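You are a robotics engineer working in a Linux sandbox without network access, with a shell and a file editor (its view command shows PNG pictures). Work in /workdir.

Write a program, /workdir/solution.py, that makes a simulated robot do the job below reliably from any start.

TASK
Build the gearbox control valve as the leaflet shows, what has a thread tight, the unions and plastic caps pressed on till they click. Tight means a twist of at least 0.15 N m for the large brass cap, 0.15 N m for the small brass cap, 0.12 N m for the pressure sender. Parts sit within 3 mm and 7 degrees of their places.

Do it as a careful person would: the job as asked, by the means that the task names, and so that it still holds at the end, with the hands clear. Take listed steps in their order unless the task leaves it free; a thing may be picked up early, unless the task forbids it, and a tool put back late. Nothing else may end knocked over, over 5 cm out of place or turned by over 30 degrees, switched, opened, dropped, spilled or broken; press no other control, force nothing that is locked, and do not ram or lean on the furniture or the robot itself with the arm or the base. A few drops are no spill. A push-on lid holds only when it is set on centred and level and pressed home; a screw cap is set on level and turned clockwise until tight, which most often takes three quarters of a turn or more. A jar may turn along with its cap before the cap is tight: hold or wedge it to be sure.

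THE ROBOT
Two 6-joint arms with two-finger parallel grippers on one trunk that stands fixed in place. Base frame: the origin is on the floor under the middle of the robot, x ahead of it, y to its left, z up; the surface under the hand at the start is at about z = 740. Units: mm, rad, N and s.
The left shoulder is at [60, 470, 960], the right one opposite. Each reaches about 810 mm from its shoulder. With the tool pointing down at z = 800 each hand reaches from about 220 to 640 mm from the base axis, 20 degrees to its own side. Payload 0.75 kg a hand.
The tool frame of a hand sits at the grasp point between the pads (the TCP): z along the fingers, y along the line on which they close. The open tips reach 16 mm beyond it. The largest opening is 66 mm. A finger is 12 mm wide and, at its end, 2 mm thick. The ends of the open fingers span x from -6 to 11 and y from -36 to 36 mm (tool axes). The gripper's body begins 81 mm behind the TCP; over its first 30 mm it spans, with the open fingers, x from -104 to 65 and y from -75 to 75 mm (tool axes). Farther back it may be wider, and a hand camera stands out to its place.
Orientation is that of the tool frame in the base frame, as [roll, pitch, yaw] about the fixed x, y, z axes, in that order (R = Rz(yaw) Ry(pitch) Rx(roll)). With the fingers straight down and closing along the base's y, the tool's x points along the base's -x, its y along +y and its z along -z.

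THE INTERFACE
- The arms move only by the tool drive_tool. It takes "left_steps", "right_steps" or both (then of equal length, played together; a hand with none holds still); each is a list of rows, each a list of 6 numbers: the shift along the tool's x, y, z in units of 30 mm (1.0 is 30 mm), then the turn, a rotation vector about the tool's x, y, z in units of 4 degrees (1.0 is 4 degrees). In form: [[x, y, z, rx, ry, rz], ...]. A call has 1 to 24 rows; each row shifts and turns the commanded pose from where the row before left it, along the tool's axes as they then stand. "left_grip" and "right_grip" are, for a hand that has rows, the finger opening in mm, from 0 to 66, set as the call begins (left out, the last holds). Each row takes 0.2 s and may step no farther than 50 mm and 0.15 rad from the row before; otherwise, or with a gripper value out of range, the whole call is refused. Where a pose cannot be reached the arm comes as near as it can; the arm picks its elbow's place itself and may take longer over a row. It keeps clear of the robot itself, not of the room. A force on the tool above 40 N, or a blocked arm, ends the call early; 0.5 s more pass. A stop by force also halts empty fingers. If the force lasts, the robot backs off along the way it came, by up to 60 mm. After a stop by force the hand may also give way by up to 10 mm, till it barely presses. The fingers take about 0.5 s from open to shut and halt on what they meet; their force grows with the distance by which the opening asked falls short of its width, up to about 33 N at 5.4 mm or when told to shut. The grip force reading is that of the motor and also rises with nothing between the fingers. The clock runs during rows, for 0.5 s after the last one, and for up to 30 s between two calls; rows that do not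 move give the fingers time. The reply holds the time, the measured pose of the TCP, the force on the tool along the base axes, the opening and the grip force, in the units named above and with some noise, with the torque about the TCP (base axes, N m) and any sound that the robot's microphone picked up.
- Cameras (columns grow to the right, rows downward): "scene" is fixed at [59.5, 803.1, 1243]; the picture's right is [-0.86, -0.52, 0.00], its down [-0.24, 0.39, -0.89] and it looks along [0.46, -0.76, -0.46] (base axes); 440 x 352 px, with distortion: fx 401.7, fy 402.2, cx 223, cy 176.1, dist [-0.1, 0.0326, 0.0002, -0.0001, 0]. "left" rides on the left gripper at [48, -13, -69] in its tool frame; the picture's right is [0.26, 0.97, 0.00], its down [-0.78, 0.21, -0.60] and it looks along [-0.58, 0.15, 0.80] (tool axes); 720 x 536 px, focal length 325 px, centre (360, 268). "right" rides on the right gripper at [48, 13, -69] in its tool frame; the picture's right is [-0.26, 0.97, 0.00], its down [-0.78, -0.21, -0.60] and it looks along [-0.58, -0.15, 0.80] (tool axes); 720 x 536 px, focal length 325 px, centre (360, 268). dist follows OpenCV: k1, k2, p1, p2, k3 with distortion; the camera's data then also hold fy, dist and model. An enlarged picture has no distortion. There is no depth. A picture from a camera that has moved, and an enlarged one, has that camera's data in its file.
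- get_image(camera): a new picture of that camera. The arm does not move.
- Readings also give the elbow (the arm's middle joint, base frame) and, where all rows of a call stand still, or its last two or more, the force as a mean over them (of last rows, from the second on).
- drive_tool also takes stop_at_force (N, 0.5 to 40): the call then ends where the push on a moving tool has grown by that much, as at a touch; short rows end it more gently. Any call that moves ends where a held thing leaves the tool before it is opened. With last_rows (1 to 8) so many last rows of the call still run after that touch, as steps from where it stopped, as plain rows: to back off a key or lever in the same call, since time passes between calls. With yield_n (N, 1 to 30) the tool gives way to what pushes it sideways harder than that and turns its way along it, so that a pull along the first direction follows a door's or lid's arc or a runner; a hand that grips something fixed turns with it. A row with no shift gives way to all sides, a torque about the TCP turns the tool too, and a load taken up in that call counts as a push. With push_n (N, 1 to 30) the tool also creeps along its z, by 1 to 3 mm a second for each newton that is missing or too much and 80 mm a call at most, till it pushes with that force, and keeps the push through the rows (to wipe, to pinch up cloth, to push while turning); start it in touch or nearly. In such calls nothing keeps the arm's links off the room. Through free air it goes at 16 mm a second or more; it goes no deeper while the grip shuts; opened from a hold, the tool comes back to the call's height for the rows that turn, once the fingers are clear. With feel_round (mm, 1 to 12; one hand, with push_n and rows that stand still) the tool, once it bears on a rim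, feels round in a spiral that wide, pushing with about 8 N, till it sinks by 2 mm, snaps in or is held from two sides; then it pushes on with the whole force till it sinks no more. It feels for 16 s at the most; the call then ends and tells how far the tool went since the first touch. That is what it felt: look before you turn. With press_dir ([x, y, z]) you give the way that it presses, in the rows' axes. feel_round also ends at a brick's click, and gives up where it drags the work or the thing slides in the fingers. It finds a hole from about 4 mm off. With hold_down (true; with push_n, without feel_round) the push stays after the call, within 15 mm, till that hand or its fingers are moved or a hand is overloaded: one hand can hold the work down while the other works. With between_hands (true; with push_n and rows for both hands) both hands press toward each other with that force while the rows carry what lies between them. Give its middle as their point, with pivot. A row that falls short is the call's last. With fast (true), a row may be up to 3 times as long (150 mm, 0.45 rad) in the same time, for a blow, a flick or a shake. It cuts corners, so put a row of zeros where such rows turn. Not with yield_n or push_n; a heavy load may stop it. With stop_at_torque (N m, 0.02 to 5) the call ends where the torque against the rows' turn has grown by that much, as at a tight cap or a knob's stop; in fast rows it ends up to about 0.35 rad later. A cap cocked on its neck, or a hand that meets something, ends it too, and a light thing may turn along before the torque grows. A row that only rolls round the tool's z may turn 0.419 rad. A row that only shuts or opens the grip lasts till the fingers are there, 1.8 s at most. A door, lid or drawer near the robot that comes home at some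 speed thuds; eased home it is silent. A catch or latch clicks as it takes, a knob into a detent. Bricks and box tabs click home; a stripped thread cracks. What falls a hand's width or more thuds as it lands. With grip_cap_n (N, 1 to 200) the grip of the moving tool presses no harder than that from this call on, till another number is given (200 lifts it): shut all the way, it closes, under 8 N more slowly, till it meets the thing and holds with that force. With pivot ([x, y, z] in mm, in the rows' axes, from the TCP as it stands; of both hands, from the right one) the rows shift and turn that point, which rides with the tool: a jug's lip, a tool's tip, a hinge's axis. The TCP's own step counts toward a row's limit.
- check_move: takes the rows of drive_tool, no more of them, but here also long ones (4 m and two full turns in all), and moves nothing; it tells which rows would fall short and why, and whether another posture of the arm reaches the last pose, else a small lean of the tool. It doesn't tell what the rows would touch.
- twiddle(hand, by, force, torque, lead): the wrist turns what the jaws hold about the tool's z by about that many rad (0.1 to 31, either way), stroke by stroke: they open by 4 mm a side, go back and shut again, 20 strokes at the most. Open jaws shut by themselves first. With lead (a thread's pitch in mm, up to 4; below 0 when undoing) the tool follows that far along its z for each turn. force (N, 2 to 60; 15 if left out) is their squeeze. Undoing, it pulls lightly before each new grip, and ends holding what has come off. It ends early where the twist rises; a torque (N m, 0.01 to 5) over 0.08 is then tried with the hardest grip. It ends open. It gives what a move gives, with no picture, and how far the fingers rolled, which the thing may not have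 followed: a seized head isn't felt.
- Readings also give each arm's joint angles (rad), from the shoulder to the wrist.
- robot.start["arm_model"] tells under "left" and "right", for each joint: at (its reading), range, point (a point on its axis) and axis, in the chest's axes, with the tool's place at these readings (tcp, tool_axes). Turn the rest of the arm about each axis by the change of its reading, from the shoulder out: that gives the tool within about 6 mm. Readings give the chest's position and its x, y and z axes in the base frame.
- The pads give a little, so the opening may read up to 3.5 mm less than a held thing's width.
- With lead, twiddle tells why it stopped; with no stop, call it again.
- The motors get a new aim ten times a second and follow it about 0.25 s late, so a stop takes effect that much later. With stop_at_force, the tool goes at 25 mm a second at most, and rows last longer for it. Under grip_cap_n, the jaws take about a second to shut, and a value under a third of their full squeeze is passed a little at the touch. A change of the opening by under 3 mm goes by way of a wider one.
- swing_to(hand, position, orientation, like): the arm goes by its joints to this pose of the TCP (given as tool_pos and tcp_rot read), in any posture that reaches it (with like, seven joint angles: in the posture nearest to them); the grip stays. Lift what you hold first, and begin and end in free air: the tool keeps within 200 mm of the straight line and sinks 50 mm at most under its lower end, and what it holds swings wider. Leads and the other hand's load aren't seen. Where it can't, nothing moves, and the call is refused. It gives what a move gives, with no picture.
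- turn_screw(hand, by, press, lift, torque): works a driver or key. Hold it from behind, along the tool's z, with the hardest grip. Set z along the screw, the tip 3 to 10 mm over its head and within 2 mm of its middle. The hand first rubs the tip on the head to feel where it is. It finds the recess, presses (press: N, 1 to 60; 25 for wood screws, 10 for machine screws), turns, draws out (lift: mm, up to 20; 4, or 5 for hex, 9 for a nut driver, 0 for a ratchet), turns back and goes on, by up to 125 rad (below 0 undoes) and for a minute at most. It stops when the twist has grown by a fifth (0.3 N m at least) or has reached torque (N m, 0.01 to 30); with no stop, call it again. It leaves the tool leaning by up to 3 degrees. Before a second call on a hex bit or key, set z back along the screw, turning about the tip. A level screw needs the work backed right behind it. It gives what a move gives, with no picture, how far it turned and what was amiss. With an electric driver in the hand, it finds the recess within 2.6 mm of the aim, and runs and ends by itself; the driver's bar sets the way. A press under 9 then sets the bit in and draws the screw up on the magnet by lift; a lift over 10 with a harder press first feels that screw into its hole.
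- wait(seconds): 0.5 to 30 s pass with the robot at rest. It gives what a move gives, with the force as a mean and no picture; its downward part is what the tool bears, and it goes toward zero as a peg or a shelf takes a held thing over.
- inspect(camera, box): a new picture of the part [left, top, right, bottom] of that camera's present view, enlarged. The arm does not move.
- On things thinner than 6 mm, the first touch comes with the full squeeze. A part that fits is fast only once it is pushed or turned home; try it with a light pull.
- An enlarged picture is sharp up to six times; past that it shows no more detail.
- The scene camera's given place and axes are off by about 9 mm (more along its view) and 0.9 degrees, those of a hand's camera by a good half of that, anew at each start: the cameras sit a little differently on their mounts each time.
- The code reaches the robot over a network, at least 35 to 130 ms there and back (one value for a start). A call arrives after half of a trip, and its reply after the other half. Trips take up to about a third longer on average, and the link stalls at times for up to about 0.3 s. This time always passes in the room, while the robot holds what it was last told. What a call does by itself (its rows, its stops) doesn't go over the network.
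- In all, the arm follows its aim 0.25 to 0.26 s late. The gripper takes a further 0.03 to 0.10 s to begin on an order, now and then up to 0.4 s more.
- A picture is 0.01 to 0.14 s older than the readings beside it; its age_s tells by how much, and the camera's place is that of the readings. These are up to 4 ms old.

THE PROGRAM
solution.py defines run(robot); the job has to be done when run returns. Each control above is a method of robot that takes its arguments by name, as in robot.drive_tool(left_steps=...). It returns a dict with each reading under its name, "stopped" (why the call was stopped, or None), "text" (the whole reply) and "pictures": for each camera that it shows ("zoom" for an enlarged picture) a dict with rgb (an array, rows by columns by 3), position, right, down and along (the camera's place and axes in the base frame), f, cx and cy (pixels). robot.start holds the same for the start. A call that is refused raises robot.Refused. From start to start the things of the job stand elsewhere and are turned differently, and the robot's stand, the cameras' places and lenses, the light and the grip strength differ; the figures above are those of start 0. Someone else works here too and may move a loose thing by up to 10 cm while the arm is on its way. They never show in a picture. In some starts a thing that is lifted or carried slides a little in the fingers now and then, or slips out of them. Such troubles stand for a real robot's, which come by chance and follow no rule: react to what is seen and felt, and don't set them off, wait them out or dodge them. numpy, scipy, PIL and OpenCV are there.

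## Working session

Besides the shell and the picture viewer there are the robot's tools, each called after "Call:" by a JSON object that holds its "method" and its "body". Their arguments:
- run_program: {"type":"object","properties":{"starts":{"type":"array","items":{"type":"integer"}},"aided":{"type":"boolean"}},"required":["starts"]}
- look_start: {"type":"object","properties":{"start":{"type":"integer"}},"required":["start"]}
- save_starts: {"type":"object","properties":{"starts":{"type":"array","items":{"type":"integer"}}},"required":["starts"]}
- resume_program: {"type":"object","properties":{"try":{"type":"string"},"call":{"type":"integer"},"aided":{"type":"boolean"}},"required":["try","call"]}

Start 0 reads:
time: 0.0
left_tool_pos: [389.9, 273.4, 1031.7]
left_tcp_rot: [3.136, -0.01, 3.141]
left_wrist_force: [-0.8, 0.4, 0.3]
left_wrist_torque: [-0.01, 0.01, 0.01]
left_width: 66.0
left_grasp_force: 0.0
left_joint angles: [0.536, 0.093, 0.0, 1.55, 0.002, 1.51, 0.536]
left_elbow: [136.6, 425.2, 1252.1]
right_tool_pos: [288.1, -31.6, 1059.6]
right_tcp_rot: [-3.129, -0.005, -3.14]
right_wrist_force: [0.5, -0.2, -1.0]
right_wrist_torque: [0.0, 0.04, 0.01]
right_width: 65.9
right_grasp_force: 0.2
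right_joint angles: [1.091, 0.543, 0.0, 0.782, 0.0, 1.831, 1.089]
right_elbow: [156.0, -287.5, 1186.1]
chest position: [-0.1, 0.1, 960.0]
chest axes: [[1.0, 0.0, 0.0], [0.0, 1.0, 0.0], [0.0, 0.0, 1.0]]
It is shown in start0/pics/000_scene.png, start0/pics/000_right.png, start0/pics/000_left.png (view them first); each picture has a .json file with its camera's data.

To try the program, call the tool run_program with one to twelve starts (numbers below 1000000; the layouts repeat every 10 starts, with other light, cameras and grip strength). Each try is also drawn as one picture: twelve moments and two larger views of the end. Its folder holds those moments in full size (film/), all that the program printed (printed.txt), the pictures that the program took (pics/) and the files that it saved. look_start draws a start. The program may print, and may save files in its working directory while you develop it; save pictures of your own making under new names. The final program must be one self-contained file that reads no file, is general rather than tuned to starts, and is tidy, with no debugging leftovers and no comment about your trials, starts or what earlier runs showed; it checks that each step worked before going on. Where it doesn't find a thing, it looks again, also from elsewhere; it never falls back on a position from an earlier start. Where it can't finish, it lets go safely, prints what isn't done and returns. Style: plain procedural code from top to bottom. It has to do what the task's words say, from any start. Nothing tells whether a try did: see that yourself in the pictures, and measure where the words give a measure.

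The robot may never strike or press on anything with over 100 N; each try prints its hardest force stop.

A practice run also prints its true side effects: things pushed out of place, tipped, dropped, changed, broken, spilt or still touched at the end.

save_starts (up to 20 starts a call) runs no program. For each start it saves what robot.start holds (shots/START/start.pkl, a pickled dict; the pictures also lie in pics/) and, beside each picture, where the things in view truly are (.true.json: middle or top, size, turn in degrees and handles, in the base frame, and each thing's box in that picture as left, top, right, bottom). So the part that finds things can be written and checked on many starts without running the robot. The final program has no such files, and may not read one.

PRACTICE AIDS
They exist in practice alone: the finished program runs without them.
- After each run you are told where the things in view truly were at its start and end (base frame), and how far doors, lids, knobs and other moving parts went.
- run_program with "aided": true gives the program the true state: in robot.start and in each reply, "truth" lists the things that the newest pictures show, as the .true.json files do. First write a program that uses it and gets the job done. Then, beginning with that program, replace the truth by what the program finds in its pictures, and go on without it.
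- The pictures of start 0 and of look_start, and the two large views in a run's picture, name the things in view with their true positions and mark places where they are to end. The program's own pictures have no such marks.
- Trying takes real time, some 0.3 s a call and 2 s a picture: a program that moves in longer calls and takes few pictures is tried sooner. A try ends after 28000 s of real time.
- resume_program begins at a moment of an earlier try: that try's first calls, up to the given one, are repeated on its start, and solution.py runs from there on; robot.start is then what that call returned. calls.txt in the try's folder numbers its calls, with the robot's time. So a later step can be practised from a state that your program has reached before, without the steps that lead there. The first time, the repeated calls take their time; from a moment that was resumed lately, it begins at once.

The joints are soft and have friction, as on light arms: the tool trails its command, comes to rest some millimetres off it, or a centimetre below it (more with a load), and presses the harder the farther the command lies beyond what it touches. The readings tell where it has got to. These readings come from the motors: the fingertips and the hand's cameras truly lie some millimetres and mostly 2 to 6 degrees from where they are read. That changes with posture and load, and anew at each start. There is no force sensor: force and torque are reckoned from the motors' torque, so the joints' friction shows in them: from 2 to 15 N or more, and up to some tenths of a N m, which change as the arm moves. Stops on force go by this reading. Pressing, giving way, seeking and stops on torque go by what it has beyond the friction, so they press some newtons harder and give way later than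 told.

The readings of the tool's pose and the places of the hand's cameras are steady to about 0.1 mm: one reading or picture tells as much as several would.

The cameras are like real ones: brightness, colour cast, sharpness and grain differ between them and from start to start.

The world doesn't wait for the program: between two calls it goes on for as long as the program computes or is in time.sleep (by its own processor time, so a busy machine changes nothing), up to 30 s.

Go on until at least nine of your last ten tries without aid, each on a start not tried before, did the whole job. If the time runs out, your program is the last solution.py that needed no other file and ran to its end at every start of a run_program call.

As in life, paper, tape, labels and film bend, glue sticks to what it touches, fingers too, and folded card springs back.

```bash
cd /workdir; ls -laR . | head -50; cat start0/pics/*.json; nproc; free -g; python3 -V
```

```text
.:
total 16
drwxr-xr-x  4 agent agent 4096 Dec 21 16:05 .
drwxr-xr-x 22 root  root  4096 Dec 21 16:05 ..
drwxr-xr-x  2 agent agent 4096 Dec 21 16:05 pics
drwxr-xr-x  3 agent agent 4096 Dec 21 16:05 start0

./pics:
total 8
drwxr-xr-x 2 agent agent 4096 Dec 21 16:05 .
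drwxr-xr-x 4 agent agent 4096 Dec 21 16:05 ..

./start0:
total 12
drwxr-xr-x 3 agent agent 4096 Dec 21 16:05 .
drwxr-xr-x 4 agent agent 4096 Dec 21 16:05 ..
drwxr-xr-x 2 agent agent 4096 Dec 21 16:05 pics

./start0/pics:
total 1128
drwxr-xr-x 2 agent agent   4096 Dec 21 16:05 .
drwxr-xr-x 3 agent agent   4096 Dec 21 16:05 ..
-rw-r--r-- 1 agent agent    193 Jan  1  1970 000_left.json
-rw-r--r-- 1 agent agent 447310 Jan  1  1970 000_left.png
-rw-r--r-- 1 agent agent    197 Jan  1  1970 000_right.json
-rw-r--r-- 1 agent agent 455734 Jan  1  1970 000_right.png
-rw-r--r-- 1 agent agent    272 Jan  1  1970 000_scene.json
-rw-r--r-- 1 agent agent 222701 Jan  1  1970 000_scene.png
{"position": [342.6, 259.6, 1101.3], "right": [-0.2566, 0.9665, 0.0061], "down": [0.7813, 0.2038, 0.59], "along": [0.569, 0.1562, -0.8074], "f": 325.2, "cx": 360.0, "cy": 268.0, "age_s": 0.025}{"position": [240.3, -17.5, 1128.9], "right": [0.2534, 0.9672, -0.0143], "down": [0.7796, -0.1955, 0.5949], "along": [0.5726, -0.1619, -0.8036], "f": 325.2, "cx": 360.0, "cy": 268.0, "age_s": 0.02}{"position": [59.5, 803.1, 1243.0], "right": [-0.8558, -0.5174, 0.0], "down": [-0.2365, 0.3913, -0.8894], "along": [0.4601, -0.7611, -0.4572], "f": 401.7, "cx": 223.0, "cy": 176.1, "fy": 402.2, "dist": [-0.1, 0.0326, 0.0002, -0.0001, 0], "model": "radial", "age_s": 0.043}2
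               total        used        free      shared  buff/cache   available
Mem:               3           0           3           0           0           3
Swap:              0           0           0
Python 3.13.15
```

View /workdir/start0/pics/000_scene.png

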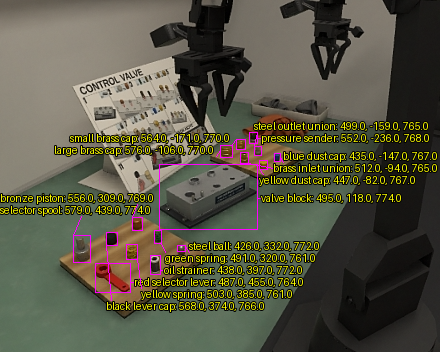

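View /workdir/start0/pics/000_right.png

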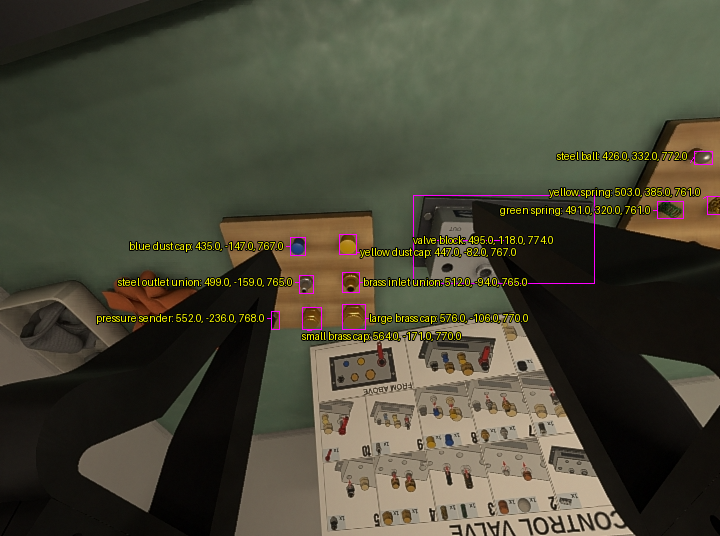

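View /workdir/start0/pics/000_left.png

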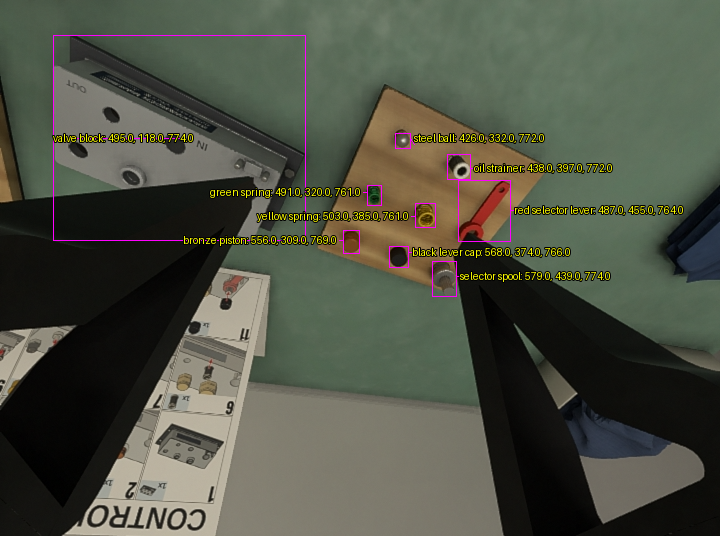

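Call:
{"method": "save_starts", "body": {"starts": [0,1,2,3,4,5,6,7,8,9,10,11,12,13,14,15,16,17,18,19]}}

```text
shots/0: start.pkl, pics/000_scene.true.json, pics/000_right.true.json, pics/000_left.true.json
shots/1: start.pkl, pics/000_scene.true.json, pics/000_right.true.json, pics/000_left.true.json
shots/2: start.pkl, pics/000_scene.true.json, pics/000_right.true.json, pics/000_left.true.json
shots/3: start.pkl, pics/000_scene.true.json, pics/000_right.true.json, pics/000_left.true.json
shots/4: start.pkl, pics/000_scene.true.json, pics/000_right.true.json, pics/000_left.true.json
shots/5: start.pkl, pics/000_scene.true.json, pics/000_right.true.json, pics/000_left.true.json
shots/6: start.pkl, pics/000_scene.true.json, pics/000_right.true.json, pics/000_left.true.json
shots/7: start.pkl, pics/000_scene.true.json, pics/000_right.true.json, pics/000_left.true.json
shots/8: start.pkl, pics/000_scene.true.json, pics/000_right.true.json, pics/000_left.true.json
shots/9: start.pkl, pics/000_scene.true.json, pics/000_right.true.json, pics/000_left.true.json
shots/10: start.pkl, pics/000_scene.true.json, pics/000_right.true.json, pics/000_left.true.json
shots/11: start.pkl, pics/000_scene.true.json, pics/000_right.true.json, pics/000_left.true.json
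shots/12: start.pkl, pics/000_scene.true.json, pics/000_right.true.json, pics/000_left.true.json
shots/13: start.pkl, pics/000_scene.true.json, pics/000_right.true.json, pics/000_left.true.json
shots/14: start.pkl, pics/000_scene.true.json, pics/000_right.true.json, pics/000_left.true.json
shots/15: start.pkl, pics/000_scene.true.json, pics/000_right.true.json, pics/000_left.true.json
shots/16: start.pkl, pics/000_scene.true.json, pics/000_right.true.json, pics/000_left.true.json
shots/17: start.pkl, pics/000_scene.true.json, pics/000_right.true.json, pics/000_left.true.json
shots/18: start.pkl, pics/000_scene.true.json, pics/000_right.true.json, pics/000_left.true.json
shots/19: start.pkl, pics/000_scene.true.json, pics/000_right.true.json, pics/000_left.true.json
```

```bash
cd /workdir; ls -R shots | head -30; ls pics | head; cat shots/0/*.true.json | head -150; python3 -c "
import pickle
d=pickle.load(open('shots/0/start.pkl','rb'))
for k,v in d.items():
    if k!='pictures': print(k, v)
print({k:{a:(b if a!='rgb' else b.shape) for a,b in v.items()} for k,v in d['pictures'].items()})
"; pip list 2>/dev/null
```

```text
shots:
0
1
10
11
12
13
14
15
16
17
18
19
2
3
4
5
6
7
8
9

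shots/0:
pics
start.pkl

shots/0/pics:
000_left.json
000_left.png
000_left.true.json
stopped None
text time: 0.0
left_tool_pos: [389.9, 273.4, 1031.7]
left_tcp_rot: [3.136, -0.01, 3.141]
left_wrist_force: [-0.8, 0.4, 0.3]
left_wrist_torque: [-0.01, 0.01, 0.01]
left_width: 66.0
left_grasp_force: 0.0
left_joint angles: [0.536, 0.093, 0.0, 1.55, 0.002, 1.51, 0.536]
left_elbow: [136.6, 425.2, 1252.1]
right_tool_pos: [288.1, -31.6, 1059.6]
right_tcp_rot: [-3.129, -0.005, -3.14]
right_wrist_force: [0.5, -0.2, -1.0]
right_wrist_torque: [0.0, 0.04, 0.01]
right_width: 65.9
right_grasp_force: 0.2
right_joint angles: [1.091, 0.543, 0.0, 0.782, 0.0, 1.831, 1.089]
right_elbow: [156.0, -287.5, 1186.1]
chest position: [-0.1, 0.1, 960.0]
chest axes: [[1.0, 0.0, 0.0], [0.0, 1.0, 0.0], [0.0, 0.0, 1.0]]
time 0.0
left_tool_pos [389.9, 273.4, 1031.7]
left_tcp_rot [3.136, -0.01, 3.141]
left_wrist_force [-0.8, 0.4, 0.3]
left_wrist_torque [-0.01, 0.01, 0.01]
left_width 66.0
left_grasp_force 0.0
left_joint angles [0.536, 0.093, 0.0, 1.55, 0.002, 1.51, 0.536]
left_elbow [136.6, 425.2, 1252.1]
right_tool_pos [288.1, -31.6, 1059.6]
right_tcp_rot [-3.129, -0.005, -3.14]
right_wrist_force [0.5, -0.2, -1.0]
right_wrist_torque [0.0, 0.04, 0.01]
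right_width 65.9
right_grasp_force 0.2
right_joint angles [1.091, 0.543, 0.0, 0.782, 0.0, 1.831, 1.089]
right_elbow [156.0, -287.5, 1186.1]
chest position [-0.1, 0.1, 960.0]
chest axes [[1.0, 0.0, 0.0], [0.0, 1.0, 0.0], [0.0, 0.0, 1.0]]
arm_model {'left': {'at': [0.53651, 0.0932, 0.0, 1.55003, 0.0014, 1.51023, 0.53529], 'range': [[-3.05433, 3.05433], [-1.81514, 1.22173], [0.0, 0.0], [0.03491, 3.10669], [-3.05433, 3.05433], [-1.8326, 2.19911], [-3.05433, 3.05433]], 'point': [[60.0, 470.0, -48.0], [60.0, 470.0, 0.0], [60.0, 470.0, 0.0], [134.9, 425.4, 293.2], [306.4, 323.5, 278.7], [392.1, 272.5, 271.5], [391.0, 273.0, 166.7]], 'axis': [[0.0, 0.0, -1.0], [0.5112, 0.8595, 0.0], [0.0, 0.0, 0.0], [0.5112, 0.8595, 0.0], [-0.8572, 0.5098, 0.0723], [0.5111, 0.8595, -0.0014], [0.0109, -0.0049, 0.9999]], 'slides': [False, False, False, False, False, False, False], 'tcp': [390.0, 273.4, 71.7], 'tool_axes': [[-0.9999, 0.0004, 0.0101], [0.0005, 1.0, 0.0049], [-0.0101, 0.0049, -0.9999]]}, 'right': {'at': [1.09101, 0.54262, 0.0, 0.78226, 0.00052, 1.8305, 1.08874], 'range': [[-3.05433, 3.05433], [-1.81514, 1.22173], [0.0, 0.0], [0.03491, 3.10669], [-3.05433, 3.05433], [-1.8326, 2.19911], [-3.05433, 3.05433]], 'point': [[60.0, -470.0, -48.1], [60.0, -470.0, 0.0], [60.0, -470.0, 0.0], [155.0, -287.3, 226.1], [244.6, -115.2, 274.8], [289.4, -29.2, 299.2], [288.6, -30.5, 194.4]], 'axis': [[0.0, 0.0, 1.0], [-0.8871, 0.4616, 0.0], [0.0, 0.0, 0.0], [-0.8871, 0.4616, 0.0], [0.4477, 0.8604, 0.2434], [-0.8872, 0.4615, 0.0005], [-0.0068, -0.0121, -0.9999]], 'slides': [False, False, False, False, False, False, False], 'tcp': [288.1, -31.6, 99.5], 'tool_axes': [[-1.0, -0.0016, 0.006], [-0.0017, 0.9999, -0.0121], [-0.006, -0.0121, -0.9999]]}}
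{'scene': {'position': array([  59.5,  803.1, 1243. ]), 'right': array([-0.8558, -0.5174,  0.    ]), 'down': array([-0.2365,  0.3913, -0.8894]), 'along': array([ 0.4601, -0.7611, -0.4572]), 'f': 401.7, 'cx': 223.0, 'cy': 176.1, 'fy': 402.2, 'dist': array([-0.1   ,  0.0326,  0.0002, -0.0001,  0.    ]), 'model': 'radial', 'age_s': 0.043, 'rgb': (352, 440, 3)}, 'right': {'position': array([ 240.3,  -17.5, 1128.9]), 'right': array([ 0.2534,  0.9672, -0.0143]), 'down': array([ 0.7796, -0.1955,  0.5949]), 'along': array([ 0.5726, -0.1619, -0.8036]), 'f': 325.2, 'cx': 360.0, 'cy': 268.0, 'age_s': 0.02, 'rgb': (536, 720, 3)}, 'left': {'position': array([ 342.6,  259.6, 1101.3]), 'right': array([-0.2566,  0.9665,  0.0061]), 'down': array([0.7813, 0.2038, 0.59  ]), 'along': array([ 0.569 ,  0.1562, -0.8074]), 'f': 325.2, 'cx': 360.0, 'cy': 268.0, 'age_s': 0.025, 'rgb': (536, 720, 3)}}cat: 'shots/0/*.true.json': No such file or directory
```

```bash
cd /workdir; cat shots/0/pics/000_scene.true.json; echo; python3 -c "
import numpy, scipy, cv2, PIL
print(numpy.__version__, scipy.__version__, cv2.__version__, PIL.__version__)
import pkgutil
print([m.name for m in pkgutil.iter_modules() if 'site-packages' in getattr(m.module_finder,'path','')])
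"; which gcc g++ cc
python3 -c "
from PIL import Image
W=Image.new('RGB',(440*4,352*3))
for i in range(10):
    W.paste(Image.open(f'shots/{i}/pics/000_scene.png'),((i%4)*440,(i//4)*352))
W.save('m_scene.png')
"
```

```text
{"time_s": 0.0, "things": [{"name": "valve block", "centre": [495.0, 118.0, 774.0], "size": [220.0, 110.0, 69.0], "yaw": -105.0, "tilt": 0, "foot_top_z": [740.0, 809.0], "box": [159, 164, 257, 229]}, {"name": "selector spool", "centre": [579.0, 439.0, 774.0], "size": [30.0, 29.0, 61.0], "yaw": -100.0, "tilt": 0, "foot_top_z": [744.0, 805.0], "box": [73, 235, 90, 262]}, {"name": "red selector lever", "centre": [487.0, 455.0, 764.0], "size": [28.0, 82.0, 12.0], "yaw": -100.0, "tilt": 0, "foot_top_z": [758.0, 770.0], "box": [95, 263, 130, 292]}, {"name": "bronze piston", "centre": [556.0, 309.0, 769.0], "size": [20.0, 20.0, 22.0], "yaw": -100.0, "tilt": 0, "foot_top_z": [758.0, 780.0], "box": [132, 217, 142, 230]}, {"name": "steel ball", "centre": [426.0, 332.0, 772.0], "size": [14.0, 14.0, 14.0], "yaw": -100.0, "tilt": 0, "foot_top_z": [765.0, 779.0], "box": [177, 245, 185, 251]}, {"name": "yellow spring", "centre": [503.0, 385.0, 761.0], "size": [19.0, 19.0, 34.0], "yaw": -100.0, "tilt": 0, "foot_top_z": [744.0, 778.0], "box": [126, 244, 137, 259]}, {"name": "green spring", "centre": [491.0, 320.0, 761.0], "size": [14.0, 14.0, 34.0], "yaw": -100.0, "tilt": 0, "foot_top_z": [744.0, 778.0], "box": [154, 230, 161, 243]}, {"name": "oil strainer", "centre": [438.0, 397.0, 772.0], "size": [17.0, 17.0, 29.0], "yaw": -100.0, "tilt": 0, "foot_top_z": [758.0, 787.0], "box": [150, 255, 160, 274]}, {"name": "large brass cap", "centre": [576.0, -106.0, 770.0], "size": [37.0, 32.0, 25.0], "yaw": -101.0, "tilt": 0, "foot_top_z": [758.0, 783.0], "box": [220, 145, 232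, 157]}, {"name": "small brass cap", "centre": [564.0, -171.0, 770.0], "size": [29.0, 25.0, 25.0], "yaw": -101.0, "tilt": 0, "foot_top_z": [758.0, 783.0], "box": [236, 139, 245, 149]}, {"name": "pressure sender", "centre": [552.0, -236.0, 768.0], "size": [25.0, 22.0, 37.0], "yaw": -101.0, "tilt": 0, "foot_top_z": [750.0, 787.0], "box": [249, 132, 257, 143]}, {"name": "brass inlet union", "centre": [512.0, -94.0, 765.0], "size": [25.0, 24.0, 34.0], "yaw": -101.0, "tilt": 0, "foot_top_z": [748.0, 782.0], "box": [240, 152, 248, 163]}, {"name": "steel outlet union", "centre": [499.0, -159.0, 765.0], "size": [20.0, 20.0, 34.0], "yaw": -101.0, "tilt": 0, "foot_top_z": [748.0, 782.0], "box": [254, 146, 261, 155]}, {"name": "yellow dust cap", "centre": [447.0, -82.0, 767.0], "size": [22.0, 21.0, 18.0], "yaw": -101.0, "tilt": 0, "foot_top_z": [758.0, 776.0], "box": [259, 160, 267, 169]}, {"name": "blue dust cap", "centre": [435.0, -147.0, 767.0], "size": [18.0, 18.0, 18.0], "yaw": -101.0, "tilt": 0, "foot_top_z": [758.0, 776.0], "box": [274, 153, 280, 161]}, {"name": "black lever cap", "centre": [568.0, 374.0, 766.0], "size": [22.0, 21.0, 17.0], "yaw": -100.0, "tilt": 0, "foot_top_z": [758.0, 775.0], "box": [106, 232, 117, 245]}]}
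2.3.5 1.16.1 4.12.0 12.3.0
['OpenGL', 'PIL', 'absl', 'etils', 'fsspec', 'glfw', 'importlib_resources', 'mujoco', 'numpy', 'scipy', 'typing_extensions', 'zipp']which: no gcc in (/usr/local/sbin:/usr/local/bin:/usr/sbin:/usr/bin:/sbin:/bin)
which: no g++ in (/usr/local/sbin:/usr/local/bin:/usr/sbin:/usr/bin:/sbin:/bin)
which: no cc in (/usr/local/sbin:/usr/local/bin:/usr/sbin:/usr/bin:/sbin:/bin)
```

View /workdir/m_scene.png

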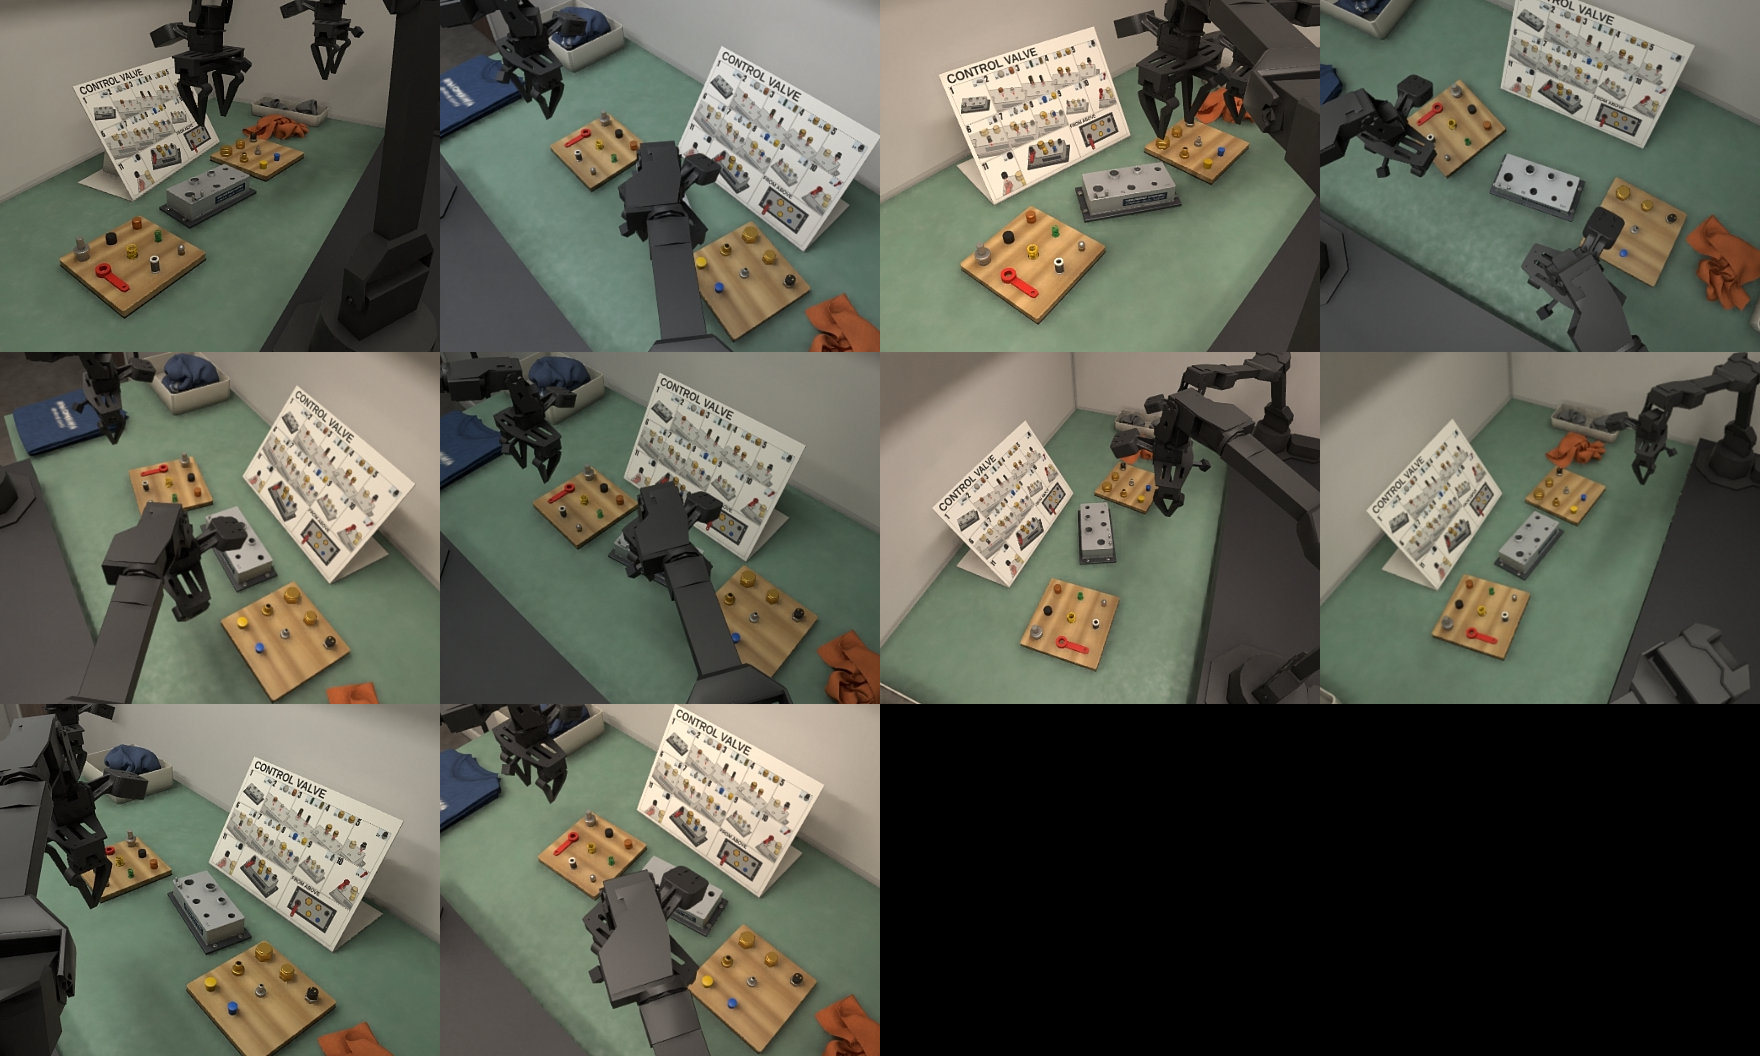

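```bash
cd /workdir; cat > tab.py <<'E'
import json,glob,pickle,numpy as np
for s in range(20):
    T={}
    for f in glob.glob(f'shots/{s}/pics/*.true.json'):
        for t in json.load(open(f))['things']: T[t['name']]=t
    d=pickle.load(open(f'shots/{s}/start.pkl','rb'))
    print(s,len(T),'L',d['left_tool_pos'],d['left_tcp_rot'],'R',d['right_tool_pos'],d['right_tcp_rot'], d['chest position'], d['pictures']['left']['f'],d['pictures']['right']['f'], 'dist' in d['pictures']['left'])
    for n in ['valve block','yellow spring','steel outlet union']:
        if n in T: print('   ',n,T[n]['centre'],T[n]['yaw'],T[n]['foot_top_z'],end='')
    print()
    for ref,names in (('yellow spring',['selector spool','red selector lever','bronze piston','steel ball','green spring','oil strainer','black lever cap']),('steel outlet union',['large brass cap','small brass cap','pressure sender','brass inlet union','yellow dust cap','blue dust cap'])):
        if ref not in T: continue
        a=np.radians(T[ref]['yaw']);R=np.array([[np.cos(a),np.sin(a)],[-np.sin(a),np.cos(a)]])
        print('      ',[(n[:8],tuple(np.round(R@(np.array(T[n]['centre'][:2])-T[ref]['centre'][:2])).astype(int).tolist()),T[n]['yaw']-T[ref]['yaw']) for n in names if n in T])
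E
python3 tab.py
```

```text
0 16 L [389.9, 273.4, 1031.7] [3.136, -0.01, 3.141] R [288.1, -31.6, 1059.6] [-3.129, -0.005, -3.14] [-0.1, 0.1, 960.0] 325.2 325.2 False
    valve block [495.0, 118.0, 774.0] -105.0 [740.0, 809.0]    yellow spring [503.0, 385.0, 761.0] -100.0 [744.0, 778.0]    steel outlet union [499.0, -159.0, 765.0] -101.0 [748.0, 782.0]
       [('selector', (-66, 65), 0.0), ('red sele', (-66, -28), 0.0), ('bronze p', (66, 65), 0.0), ('steel ba', (66, -67), 0.0), ('green sp', (66, -1), 0.0), ('oil stra', (-1, -66), 0.0), ('black le', (0, 66), 0.0)]
       [('large br', (-67, 65), 0.0), ('small br', (-1, 66), 0.0), ('pressure', (65, 67), 0.0), ('brass in', (-66, 0), 0.0), ('yellow d', (-66, -66), 0.0), ('blue dus', (0, -65), 0.0)]
1 16 L [345.2, 235.7, 1093.6] [3.136, -0.009, 3.14] R [348.0, -64.0, 971.4] [-3.131, -0.009, -3.138] [0.1, -0.1, 959.9] 325.2 325.2 False
    valve block [528.0, 122.0, 774.0] -117.0 [740.0, 809.0]    yellow spring [518.0, 364.0, 761.0] -91.0 [744.0, 778.0]    steel outlet union [512.0, -147.0, 765.0] -102.0 [748.0, 782.0]
       [('selector', (-66, 66), 0.0), ('red sele', (-67, -28), 0.0), ('bronze p', (66, 65), 0.0), ('steel ba', (65, -67), 0.0), ('green sp', (66, -1), 0.0), ('oil stra', (-1, -66), 0.0), ('black le', (0, 66), 0.0)]
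       [('large br', (-66, 66), 0.0), ('small br', (0, 66), 0.0), ('pressure', (66, 66), 0.0), ('brass in', (-66, 0), 0.0), ('yellow d', (-66, -66), 0.0), ('blue dus', (1, -65), 0.0)]
2 16 L [357.8, 217.0, 1062.3] [3.133, -0.005, 3.14] R [351.5, -36.7, 971.0] [-3.129, -0.007, -3.14] [0.0, -0.0, 960.2] 325.2 325.2 False
    valve block [520.0, 111.0, 774.0] -125.0 [740.0, 809.0]    yellow spring [542.0, 371.0, 761.0] -84.0 [744.0, 778.0]    steel outlet union [498.0, -156.0, 765.0] -90.0 [748.0, 782.0]
       [('selector', (-65, 67), 0.0), ('red sele', (-66, -27), 0.0), ('bronze p', (66, 66), 0.0), ('steel ba', (65, -66), 0.0), ('green sp', (66, 0), 0.0), ('oil stra', (0, -65), 0.0), ('black le', (1, 66), 0.0)]
       [('large br', (-66, 66), 0.0), ('small br', (0, 66), 0.0), ('pressure', (66, 66), 0.0), ('brass in', (-66, 0), 0.0), ('yellow d', (-66, -66), 0.0), ('blue dus', (0, -66), 0.0)]
3 16 L [357.1, 298.1, 1026.2] [3.137, -0.007, 3.14] R [284.1, -58.5, 1050.7] [-3.129, -0.007, -3.14] [-0.1, 0.0, 960.2] 325.2 325.2 False
    valve block [490.0, 103.0, 774.0] -81.0 [740.0, 809.0]    yellow spring [529.0, 379.0, 761.0] -110.0 [744.0, 778.0]    steel outlet union [505.0, -158.0, 765.0] -91.0 [748.0, 782.0]
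       [('selector', (-66, 67), 0.0), ('red sele', (-66, -27), 0.0), ('bronze p', (67, 66), 0.0), ('steel ba', (67, -66), 0.0), ('green sp', (66, 0), 0.0), ('oil stra', (1, -66), 0.0), ('black le', (0, 66), 0.0)]
       [('large br', (-66, 66), 0.0), ('small br', (0, 66), 0.0), ('pressure', (66, 65), 0.0), ('brass in', (-66, 0), 0.0), ('yellow d', (-66, -66), 0.0), ('blue dus', (0, -66), 0.0)]
4 16 L [366.1, 327.1, 1036.8] [3.136, -0.007, 3.14] R [342.4, -89.6, 971.8] [-3.131, -0.007, -3.14] [-0.0, -0.0, 959.9] 325.2 325.2 False
    valve block [565.0, 104.0, 774.0] -94.0 [740.0, 809.0]    yellow spring [506.0, 389.0, 761.0] -100.0 [744.0, 778.0]    steel outlet union [535.0, -149.0, 765.0] -88.0 [748.0, 782.0]
       [('selector', (-66, 65), 0.0), ('red sele', (-66, -28), 0.0), ('bronze p', (65, 66), 0.0), ('steel ba', (66, -65), 0.0), ('green sp', (66, 0), 0.0), ('oil stra', (0, -66), 0.0), ('black le', (0, 66), 0.0)]
       [('large br', (-66, 65), 0.0), ('small br', (0, 65), 0.0), ('pressure', (66, 66), 0.0), ('brass in', (-66, -1), 0.0), ('yellow d', (-66, -67), 0.0), ('blue dus', (0, -66), 0.0)]
5 16 L [361.6, 309.9, 1010.9] [3.139, -0.009, 3.141] R [351.3, -41.2, 970.5] [-3.129, -0.009, -3.14] [-0.0, 0.1, 960.1] 325.2 325.2 False
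    valve block [499.0, 114.0, 774.0] -80.0 [740.0, 809.0]    yellow spring [499.0, 375.0, 761.0] -94.0 [744.0, 778.0]    steel outlet union [512.0, -146.0, 765.0] -91.0 [748.0, 782.0]
       [('selector', (-66, 66), 0.0), ('red sele', (-66, -28), 0.0), ('bronze p', (66, 66), 0.0), ('steel ba', (66, -67), 0.0), ('green sp', (66, 0), 0.0), ('oil stra', (0, -66), 0.0), ('black le', (0, 66), 0.0)]
       [('large br', (-65, 66), 0.0), ('small br', (1, 66), 0.0), ('pressure', (67, 65), 0.0), ('brass in', (-66, 0), 0.0), ('yellow d', (-66, -66), 0.0), ('blue dus', (0, -66), 0.0)]
6 16 L [340.0, 243.8, 1090.7] [3.135, -0.008, 3.14] R [350.9, -48.0, 1017.9] [-3.129, -0.009, -3.14] [-0.1, -0.0, 960.0] 325.2 325.2 False
    valve block [548.0, 110.0, 774.0] -66.0 [740.0, 809.0]    yellow spring [502.0, 406.0, 761.0] -88.0 [744.0, 778.0]    steel outlet union [508.0, -149.0, 765.0] -98.0 [748.0, 782.0]
       [('selector', (-67, 65), 0.0), ('red sele', (-66, -29), 0.0), ('bronze p', (65, 66), 0.0), ('steel ba', (66, -66), 0.0), ('green sp', (66, 0), 0.0), ('oil stra', (0, -66), 0.0), ('black le', (-1, 66), 0.0)]
       [('large br', (-66, 66), 0.0), ('small br', (1, 66), 0.0), ('pressure', (66, 66), 0.0), ('brass in', (-66, 1), 0.0), ('yellow d', (-65, -66), 0.0), ('blue dus', (0, -66), 0.0)]
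7 16 L [294.5, 747.1, 1018.1] [-3.114, -0.024, 3.141] R [283.0, -63.5, 1060.9] [-3.129, -0.005, -3.14] [-0.0, -0.0, 960.1] 325.2 325.2 False
    valve block [546.0, 47.0, 774.0] -98.0 [740.0, 809.0]    yellow spring [559.0, 312.0, 761.0] -84.0 [744.0, 778.0]    steel outlet union [534.0, -206.0, 765.0] -98.0 [748.0, 782.0]
       [('selector', (-66, 66), 0.0), ('red sele', (-66, -27), 0.0), ('bronze p', (65, 67), 0.0), ('green sp', (65, 0), 0.0), ('oil stra', (0, -65), 0.0), ('black le', (0, 66), 0.0)]
       [('large br', (-66, 65), 0.0), ('small br', (0, 66), 0.0), ('pressure', (66, 66), 0.0), ('brass in', (-66, 0), 0.0), ('yellow d', (-65, -66), 0.0), ('blue dus', (1, -65), 0.0)]
8 16 L [400.0, 301.3, 1058.6] [3.137, -0.009, -3.142] R [287.6, -37.6, 1049.5] [-3.131, -0.005, -3.14] [-0.2, 0.0, 960.1] 325.2 325.2 False
    valve block [582.0, 89.0, 774.0] -101.0 [740.0, 809.0]    yellow spring [508.0, 375.0, 761.0] -92.0 [744.0, 778.0]    steel outlet union [524.0, -159.0, 765.0] -91.0 [748.0, 782.0]
       [('selector', (-66, 66), 0.0), ('red sele', (-66, -28), 0.0), ('bronze p', (66, 65), 0.0), ('steel ba', (66, -66), 0.0), ('green sp', (66, -1), 0.0), ('oil stra', (0, -66), 0.0), ('black le', (0, 66), 0.0)]
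       [('large br', (-67, 66), 0.0), ('small br', (-1, 66), 0.0), ('pressure', (65, 67), 0.0), ('brass in', (-66, 0), 0.0), ('yellow d', (-66, -66), 0.0), ('blue dus', (0, -66), 0.0)]
9 16 L [413.8, 321.8, 1075.4] [3.137, -0.009, -3.141] R [284.0, -57.7, 1053.6] [-3.131, -0.005, -3.14] [0.1, -0.1, 960.0] 325.2 325.2 False
    valve block [568.0, 115.0, 774.0] -80.0 [740.0, 809.0]    yellow spring [520.0, 362.0, 761.0] -85.0 [744.0, 778.0]    steel outlet union [509.0, -145.0, 765.0] -91.0 [748.0, 782.0]
       [('selector', (-66, 66), 0.0), ('red sele', (-66, -27), 0.0), ('bronze p', (66, 66), 0.0), ('steel ba', (67, -65), 0.0), ('green sp', (66, 1), 0.0), ('oil stra', (0, -65), 0.0), ('black le', (0, 66), 0.0)]
       [('large br', (-65, 67), 0.0), ('small br', (1, 66), 0.0), ('pressure', (67, 65), 0.0), ('brass in', (-66, 1), 0.0), ('yellow d', (-67, -65), 0.0), ('blue dus', (-1, -66), 0.0)]
10 16 L [426.2, 359.7, 1030.0] [3.138, -0.01, 3.142] R [353.0, -22.6, 970.5] [-3.13, -0.007, -3.14] [0.0, -0.2, 960.2] 325.2 325.2 False
    valve block [495.0, 118.0, 774.0] -105.0 [740.0, 809.0]    yellow spring [503.0, 385.0, 761.0] -100.0 [744.0, 778.0]    steel outlet union [499.0, -159.0, 765.0] -101.0 [748.0, 782.0]
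       [('selector', (-66, 65), 0.0), ('red sele', (-66, -28), 0.0), ('bronze p', (66, 65), 0.0), ('steel ba', (66, -67), 0.0), ('green sp', (66, -1), 0.0), ('oil stra', (-1, -66), 0.0), ('black le', (0, 66), 0.0)]
       [('large br', (-67, 65), 0.0), ('small br', (-1, 66), 0.0), ('pressure', (65, 67), 0.0), ('brass in', (-66, 0), 0.0), ('yellow d', (-66, -66), 0.0), ('blue dus', (0, -65), 0.0)]
11 16 L [352.9, 224.2, 1002.3] [3.134, -0.01, -3.141] R [349.5, -52.4, 971.5] [-3.131, -0.007, -3.14] [-0.2, -0.1, 959.9] 325.2 325.2 False
    valve block [528.0, 122.0, 774.0] -117.0 [740.0, 809.0]    yellow spring [518.0, 364.0, 761.0] -91.0 [744.0, 778.0]    steel outlet union [512.0, -147.0, 765.0] -102.0 [748.0, 782.0]
       [('selector', (-66, 66), 0.0), ('red sele', (-67, -28), 0.0), ('bronze p', (66, 65), 0.0), ('steel ba', (65, -67), 0.0), ('green sp', (66, -1), 0.0), ('oil stra', (-1, -66), 0.0), ('black le', (0, 66), 0.0)]
       [('large br', (-66, 66), 0.0), ('small br', (0, 66), 0.0), ('pressure', (66, 66), 0.0), ('brass in', (-66, 0), 0.0), ('yellow d', (-66, -66), 0.0), ('blue dus', (1, -65), 0.0)]
12 16 L [447.7, 364.6, 997.3] [3.138, -0.01, 3.138] R [346.3, -72.8, 1021.0] [-3.129, -0.007, -3.14] [0.1, 0.2, 959.9] 325.2 325.2 False
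    valve block [520.0, 111.0, 774.0] -125.0 [740.0, 809.0]    yellow spring [543.0, 371.0, 761.0] -84.0 [744.0, 778.0]    steel outlet union [498.0, -156.0, 765.0] -90.0 [748.0, 782.0]
       [('selector', (-65, 66), 0.0), ('red sele', (-66, -28), 0.0), ('bronze p', (67, 65), 0.0), ('steel ba', (65, -67), 0.0), ('green sp', (66, -1), 0.0), ('oil stra', (0, -66), 0.0), ('black le', (1, 65), 0.0)]
       [('large br', (-66, 66), 0.0), ('small br', (0, 66), 0.0), ('pressure', (66, 66), 0.0), ('brass in', (-66, 0), 0.0), ('yellow d', (-66, -66), 0.0), ('blue dus', (0, -66), 0.0)]
13 16 L [347.4, 233.9, 1085.6] [3.136, -0.007, -3.141] R [351.4, -35.3, 970.4] [-3.128, -0.009, -3.138] [-0.1, -0.2, 960.1] 325.2 325.2 False
    valve block [490.0, 103.0, 774.0] -81.0 [740.0, 809.0]    yellow spring [529.0, 379.0, 761.0] -110.0 [744.0, 778.0]    steel outlet union [505.0, -158.0, 765.0] -91.0 [748.0, 782.0]
       [('selector', (-66, 67), 0.0), ('red sele', (-66, -27), 0.0), ('bronze p', (67, 66), 0.0), ('steel ba', (67, -66), 0.0), ('green sp', (66, 0), 0.0), ('oil stra', (1, -66), 0.0), ('black le', (0, 66), 0.0)]
       [('large br', (-66, 66), 0.0), ('small br', (0, 66), 0.0), ('pressure', (66, 66), 0.0), ('brass in', (-66, 0), 0.0), ('yellow d', (-66, -66), 0.0), ('blue dus', (0, -66), 0.0)]
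14 16 L [369.8, 312.1, 1006.7] [3.136, -0.007, 3.14] R [352.3, -35.7, 1006.8] [-3.129, -0.007, -3.14] [-0.0, 0.0, 960.1] 325.2 325.2 False
    valve block [565.0, 104.0, 774.0] -94.0 [740.0, 809.0]    yellow spring [506.0, 389.0, 761.0] -100.0 [744.0, 778.0]    steel outlet union [535.0, -149.0, 765.0] -88.0 [748.0, 782.0]
       [('selector', (-66, 65), 0.0), ('red sele', (-66, -28), 0.0), ('bronze p', (65, 66), 0.0), ('steel ba', (66, -65), 0.0), ('green sp', (66, 0), 0.0), ('oil stra', (0, -66), 0.0), ('black le', (0, 66), 0.0)]
       [('large br', (-66, 65), 0.0), ('small br', (0, 65), 0.0), ('pressure', (66, 66), 0.0), ('brass in', (-66, -1), 0.0), ('yellow d', (-66, -67), 0.0), ('blue dus', (0, -66), 0.0)]
15 16 L [322.7, 266.8, 1086.0] [3.138, -0.007, 3.14] R [288.3, -29.8, 1038.4] [-3.129, -0.007, -3.14] [0.1, 0.1, 959.9] 325.2 325.2 False
    valve block [499.0, 114.0, 774.0] -80.0 [740.0, 809.0]    yellow spring [499.0, 375.0, 761.0] -94.0 [744.0, 778.0]    steel outlet union [512.0, -146.0, 765.0] -91.0 [748.0, 782.0]
       [('selector', (-66, 66), 0.0), ('red sele', (-66, -28), 0.0), ('bronze p', (66, 66), 0.0), ('steel ba', (66, -67), 0.0), ('green sp', (66, 0), 0.0), ('oil stra', (0, -66), 0.0), ('black le', (0, 66), 0.0)]
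       [('large br', (-65, 66), 0.0), ('small br', (1, 66), 0.0), ('pressure', (67, 65), 0.0), ('brass in', (-66, 0), 0.0), ('yellow d', (-66, -66), 0.0), ('blue dus', (0, -66), 0.0)]
16 16 L [390.8, 329.8, 1055.0] [3.138, -0.009, 3.14] R [345.1, -77.6, 971.1] [-3.129, -0.009, -3.14] [0.0, 0.1, 959.9] 325.2 325.2 False
    valve block [548.0, 110.0, 774.0] -66.0 [740.0, 809.0]    yellow spring [502.0, 406.0, 761.0] -88.0 [744.0, 778.0]    steel outlet union [508.0, -149.0, 765.0] -98.0 [748.0, 782.0]
       [('selector', (-67, 65), 0.0), ('red sele', (-66, -29), 0.0), ('bronze p', (65, 66), 0.0), ('steel ba', (66, -66), 0.0), ('green sp', (66, 0), 0.0), ('oil stra', (0, -66), 0.0), ('black le', (-1, 66), 0.0)]
       [('large br', (-66, 66), 0.0), ('small br', (1, 66), 0.0), ('pressure', (66, 66), 0.0), ('brass in', (-66, 1), 0.0), ('yellow d', (-65, -66), 0.0), ('blue dus', (0, -66), 0.0)]
17 16 L [314.5, 163.9, 1065.1] [3.133, -0.007, 3.14] R [283.0, -63.9, 1046.5] [-3.131, -0.005, -3.14] [-0.1, 0.0, 960.1] 325.2 325.2 False
    valve block [546.0, 47.0, 774.0] -98.0 [740.0, 809.0]    yellow spring [559.0, 312.0, 761.0] -84.0 [744.0, 778.0]    steel outlet union [534.0, -206.0, 765.0] -98.0 [748.0, 782.0]
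       [('selector', (-66, 66), 0.0), ('red sele', (-66, -27), 0.0), ('bronze p', (65, 67), 0.0), ('steel ba', (66, -65), 0.0), ('green sp', (65, 0), 0.0), ('oil stra', (0, -65), 0.0), ('black le', (0, 66), 0.0)]
       [('large br', (-66, 65), 0.0), ('small br', (0, 66), 0.0), ('pressure', (66, 66), 0.0), ('brass in', (-66, 0), 0.0), ('yellow d', (-65, -66), 0.0), ('blue dus', (1, -65), 0.0)]
18 16 L [385.3, 220.4, 1023.6] [3.134, -0.01, -3.141] R [347.1, -69.4, 992.2] [-3.131, -0.007, -3.14] [0.1, 0.0, 960.0] 325.2 325.2 False
    valve block [582.0, 89.0, 774.0] -101.0 [740.0, 809.0]    yellow spring [508.0, 375.0, 761.0] -92.0 [744.0, 778.0]    steel outlet union [524.0, -159.0, 765.0] -91.0 [748.0, 782.0]
       [('selector', (-65, 66), 0.0), ('red sele', (-65, -28), 0.0), ('bronze p', (66, 66), 0.0), ('steel ba', (66, -66), 0.0), ('green sp', (66, 0), 0.0), ('oil stra', (0, -66), 0.0), ('black le', (0, 66), 0.0)]
       [('large br', (-66, 66), 0.0), ('small br', (0, 66), 0.0), ('pressure', (66, 67), 0.0), ('brass in', (-66, 0), 0.0), ('yellow d', (-66, -66), 0.0), ('blue dus', (0, -66), 0.0)]
19 16 L [447.4, 280.6, 998.3] [3.135, -0.011, 3.14] R [346.5, -72.4, 995.9] [-3.131, -0.007, -3.14] [-0.0, 0.0, 960.2] 325.2 325.2 False
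    valve block [568.0, 114.0, 774.0] -80.0 [740.0, 809.0]    yellow spring [521.0, 362.0, 761.0] -85.0 [744.0, 778.0]    steel outlet union [509.0, -145.0, 765.0] -91.0 [748.0, 782.0]
       [('selector', (-67, 65), 0.0), ('red sele', (-66, -28), 0.0), ('bronze p', (66, 66), 0.0), ('steel ba', (66, -66), 0.0), ('green sp', (66, 0), 0.0), ('oil stra', (0, -66), 0.0), ('black le', (0, 65), 0.0)]
       [('large br', (-65, 67), 0.0), ('small br', (1, 66), 0.0), ('pressure', (67, 65), 0.0), ('brass in', (-66, 1), 0.0), ('yellow d', (-66, -65), 0.0), ('blue dus', (0, -66), 0.0)]
```

```bash
cd /workdir; cat > solution.py <<'E'
import numpy as np
def run(robot):
    r=robot.inspect(camera="right",box=[300,300,480,420])
    r=robot.inspect(camera="right",box=[300,400,480,536])
    r=robot.inspect(camera="right",box=[440,300,640,420])
    r=robot.inspect(camera="right",box=[440,400,640,536])
    print(r['text'])
    print({k:{a:(b if a!='rgb' else b.shape) for a,b in v.items()} for k,v in r['pictures'].items()})
    r=robot.drive_tool(left_steps=[[0,0,0,0,0,0]])
    print(r['text'])
    print(r.keys())
    print({k:{a:(b if a!='rgb' else b.shape) for a,b in v.items()} for k,v in r['pictures'].items()})
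    r=robot.check_move(left_steps=[[0,0,30,0,0,0]])
    print(r)
    print(robot.start.keys(), dir(robot))
E
```

```text
(no output)
```

Call:
{"method": "run_program", "body": {"starts": [0], "aided": true}}

```text
start 0: the program ran to its end; ended at 2 s after 6 calls; force stops 0; side effects: none; picture: runs/002_start0/film.png
truly, at the start (base frame, mm): valve block middle [495.0, 118.0, 774.0], turned -105.0 degrees; selector spool middle [579.0, 439.0, 774.0], turned -100.0 degrees; red selector lever middle [487.0, 455.0, 764.0], turned -100.0 degrees; bronze piston middle [556.0, 309.0, 769.0], turned -100.0 degrees; steel ball middle [426.0, 332.0, 772.0], turned -100.0 degrees; yellow spring middle [503.0, 385.0, 761.0], turned -100.0 degrees; green spring middle [491.0, 320.0, 761.0], turned -100.0 degrees; oil strainer middle [438.0, 397.0, 772.0], turned -100.0 degrees; large brass cap middle [576.0, -106.0, 770.0], turned -101.0 degrees; small brass cap middle [564.0, -171.0, 770.0], turned -101.0 degrees; pressure sender middle [552.0, -236.0, 768.0], turned -101.0 degrees; brass inlet union middle [512.0, -94.0, 765.0], turned -101.0 degrees; steel outlet union middle [499.0, -159.0, 765.0], turned -101.0 degrees; yellow dust cap middle [447.0, -82.0, 767.0], turned -101.0 degrees; blue dust cap middle [435.0, -147.0, 767.0], turned -101.0 degrees; black lever cap middle [568.0, 374.0, 766.0], turned -100.0 degrees
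truly, at the end (base frame, mm): valve block middle [495.0, 118.0, 774.0], turned -105.0 degrees; selector spool middle [579.0, 439.0, 774.0], turned -100.0 degrees; red selector lever middle [487.0, 455.0, 764.0], turned -100.0 degrees; bronze piston middle [556.0, 309.0, 769.0], turned -100.0 degrees; steel ball middle [426.0, 332.0, 772.0], turned -100.0 degrees; yellow spring middle [503.0, 385.0, 761.0], turned -100.0 degrees; green spring middle [491.0, 320.0, 761.0], turned -100.0 degrees; oil strainer middle [438.0, 397.0, 772.0], turned -100.0 degrees; large brass cap middle [576.0, -106.0, 770.0], turned -101.0 degrees; small brass cap middle [564.0, -171.0, 770.0], turned -101.0 degrees; pressure sender middle [552.0, -236.0, 768.0], turned -101.0 degrees; brass inlet union middle [512.0, -94.0, 765.0], turned -101.0 degrees; steel outlet union middle [499.0, -159.0, 765.0], turned -101.0 degrees; yellow dust cap middle [447.0, -82.0, 767.0], turned -101.0 degrees; blue dust cap middle [435.0, -147.0, 767.0], turned -101.0 degrees; black lever cap middle [568.0, 374.0, 766.0], turned -100.0 degrees
z': [765.0, 779.0]}, {'name': 'yellow spring', 'centre': [503.0, 385.0, 761.0], 'size': [19.0, 19.0, 34.0], 'yaw': -100.0, 'tilt': 0, 'foot_top_z': [744.0, 778.0]}, {'name': 'green spring', 'centre': [491.0, 320.0, 761.0], 'size': [14.0, 14.0, 34.0], 'yaw': -100.0, 'tilt': 0, 'foot_top_z': [744.0, 778.0]}, {'name': 'oil strainer', 'centre': [438.0, 397.0, 772.0], 'size': [17.0, 17.0, 29.0], 'yaw': -100.0, 'tilt': 0, 'foot_top_z': [758.0, 787.0]}, {'name': 'large brass cap', 'centre': [576.0, -106.0, 770.0], 'size': [37.0, 32.0, 25.0], 'yaw': -101.0, 'tilt': 0, 'foot_top_z': [758.0, 783.0]}, {'name': 'small brass cap', 'centre': [564.0, -171.0, 770.0], 'size': [29.0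, 25.0, 25.0], 'yaw': -101.0, 'tilt': 0, 'foot_top_z': [758.0, 783.0]}, {'name': 'pressure sender', 'centre': [552.0, -236.0, 768.0], 'size': [25.0, 22.0, 37.0], 'yaw': -101.0, 'tilt': 0, 'foot_top_z': [750.0, 787.0]}, {'name': 'brass inlet union', 'centre': [512.0, -94.0, 765.0], 'size': [25.0, 24.0, 34.0], 'yaw': -101.0, 'tilt': 0, 'foot_top_z': [748.0, 782.0]}, {'name': 'steel outlet union', 'centre': [499.0, -159.0, 765.0], 'size': [20.0, 20.0, 34.0], 'yaw': -101.0, 'tilt': 0, 'foot_top_z': [748.0, 782.0]}, {'name': 'yellow dust cap', 'centre': [447.0, -82.0, 767.0], 'size': [22.0, 21.0, 18.0], 'yaw': -101.0, 'tilt': 0, 'foot_top_z': [758.0, 776.0]}, {'name': 'blue dust cap', 'centre': [435.0, -147.0, 767.0], 'size': [18.0, 18.0, 18.0], 'yaw': -101.0, 'tilt': 0, 'foot_top_z': [758.0, 776.0]}, {'name': 'black lever cap', 'centre': [568.0, 374.0, 766.0], 'size': [22.0, 21.0, 17.0], 'yaw': -100.0, 'tilt': 0, 'foot_top_z': [758.0, 775.0]}], 'pictures': {}}
dict_keys(['stopped', 'text', 'time', 'left_tool_pos', 'left_tcp_rot', 'left_wrist_force', 'left_wrist_torque', 'left_width', 'left_grasp_force', 'left_joint angles', 'left_elbow', 'right_tool_pos', 'right_tcp_rot', 'right_wrist_force', 'right_wrist_torque', 'right_width', 'right_grasp_force', 'right_joint angles', 'right_elbow', 'chest position', 'chest axes', 'truth', 'pictures', 'arm_model']) ['Refused', '__class__', '__delattr__', '__dict__', '__dir__', '__doc__', '__eq__', '__firstlineno__', '__format__', '__ge__', '__getattr__', '__getattribute__', '__getstate__', '__gt__', '__hash__', '__init__', '__init_subclass__', '__le__', '__lt__', '__module__', '__ne__', '__new__', '__reduce__', '__reduce_ex__', '__repr__', '__setattr__', '__sizeof__', '__static_attributes__', '__str__', '__subclasshook__', '__weakref__',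 '_answer', '_n', 'start']
```

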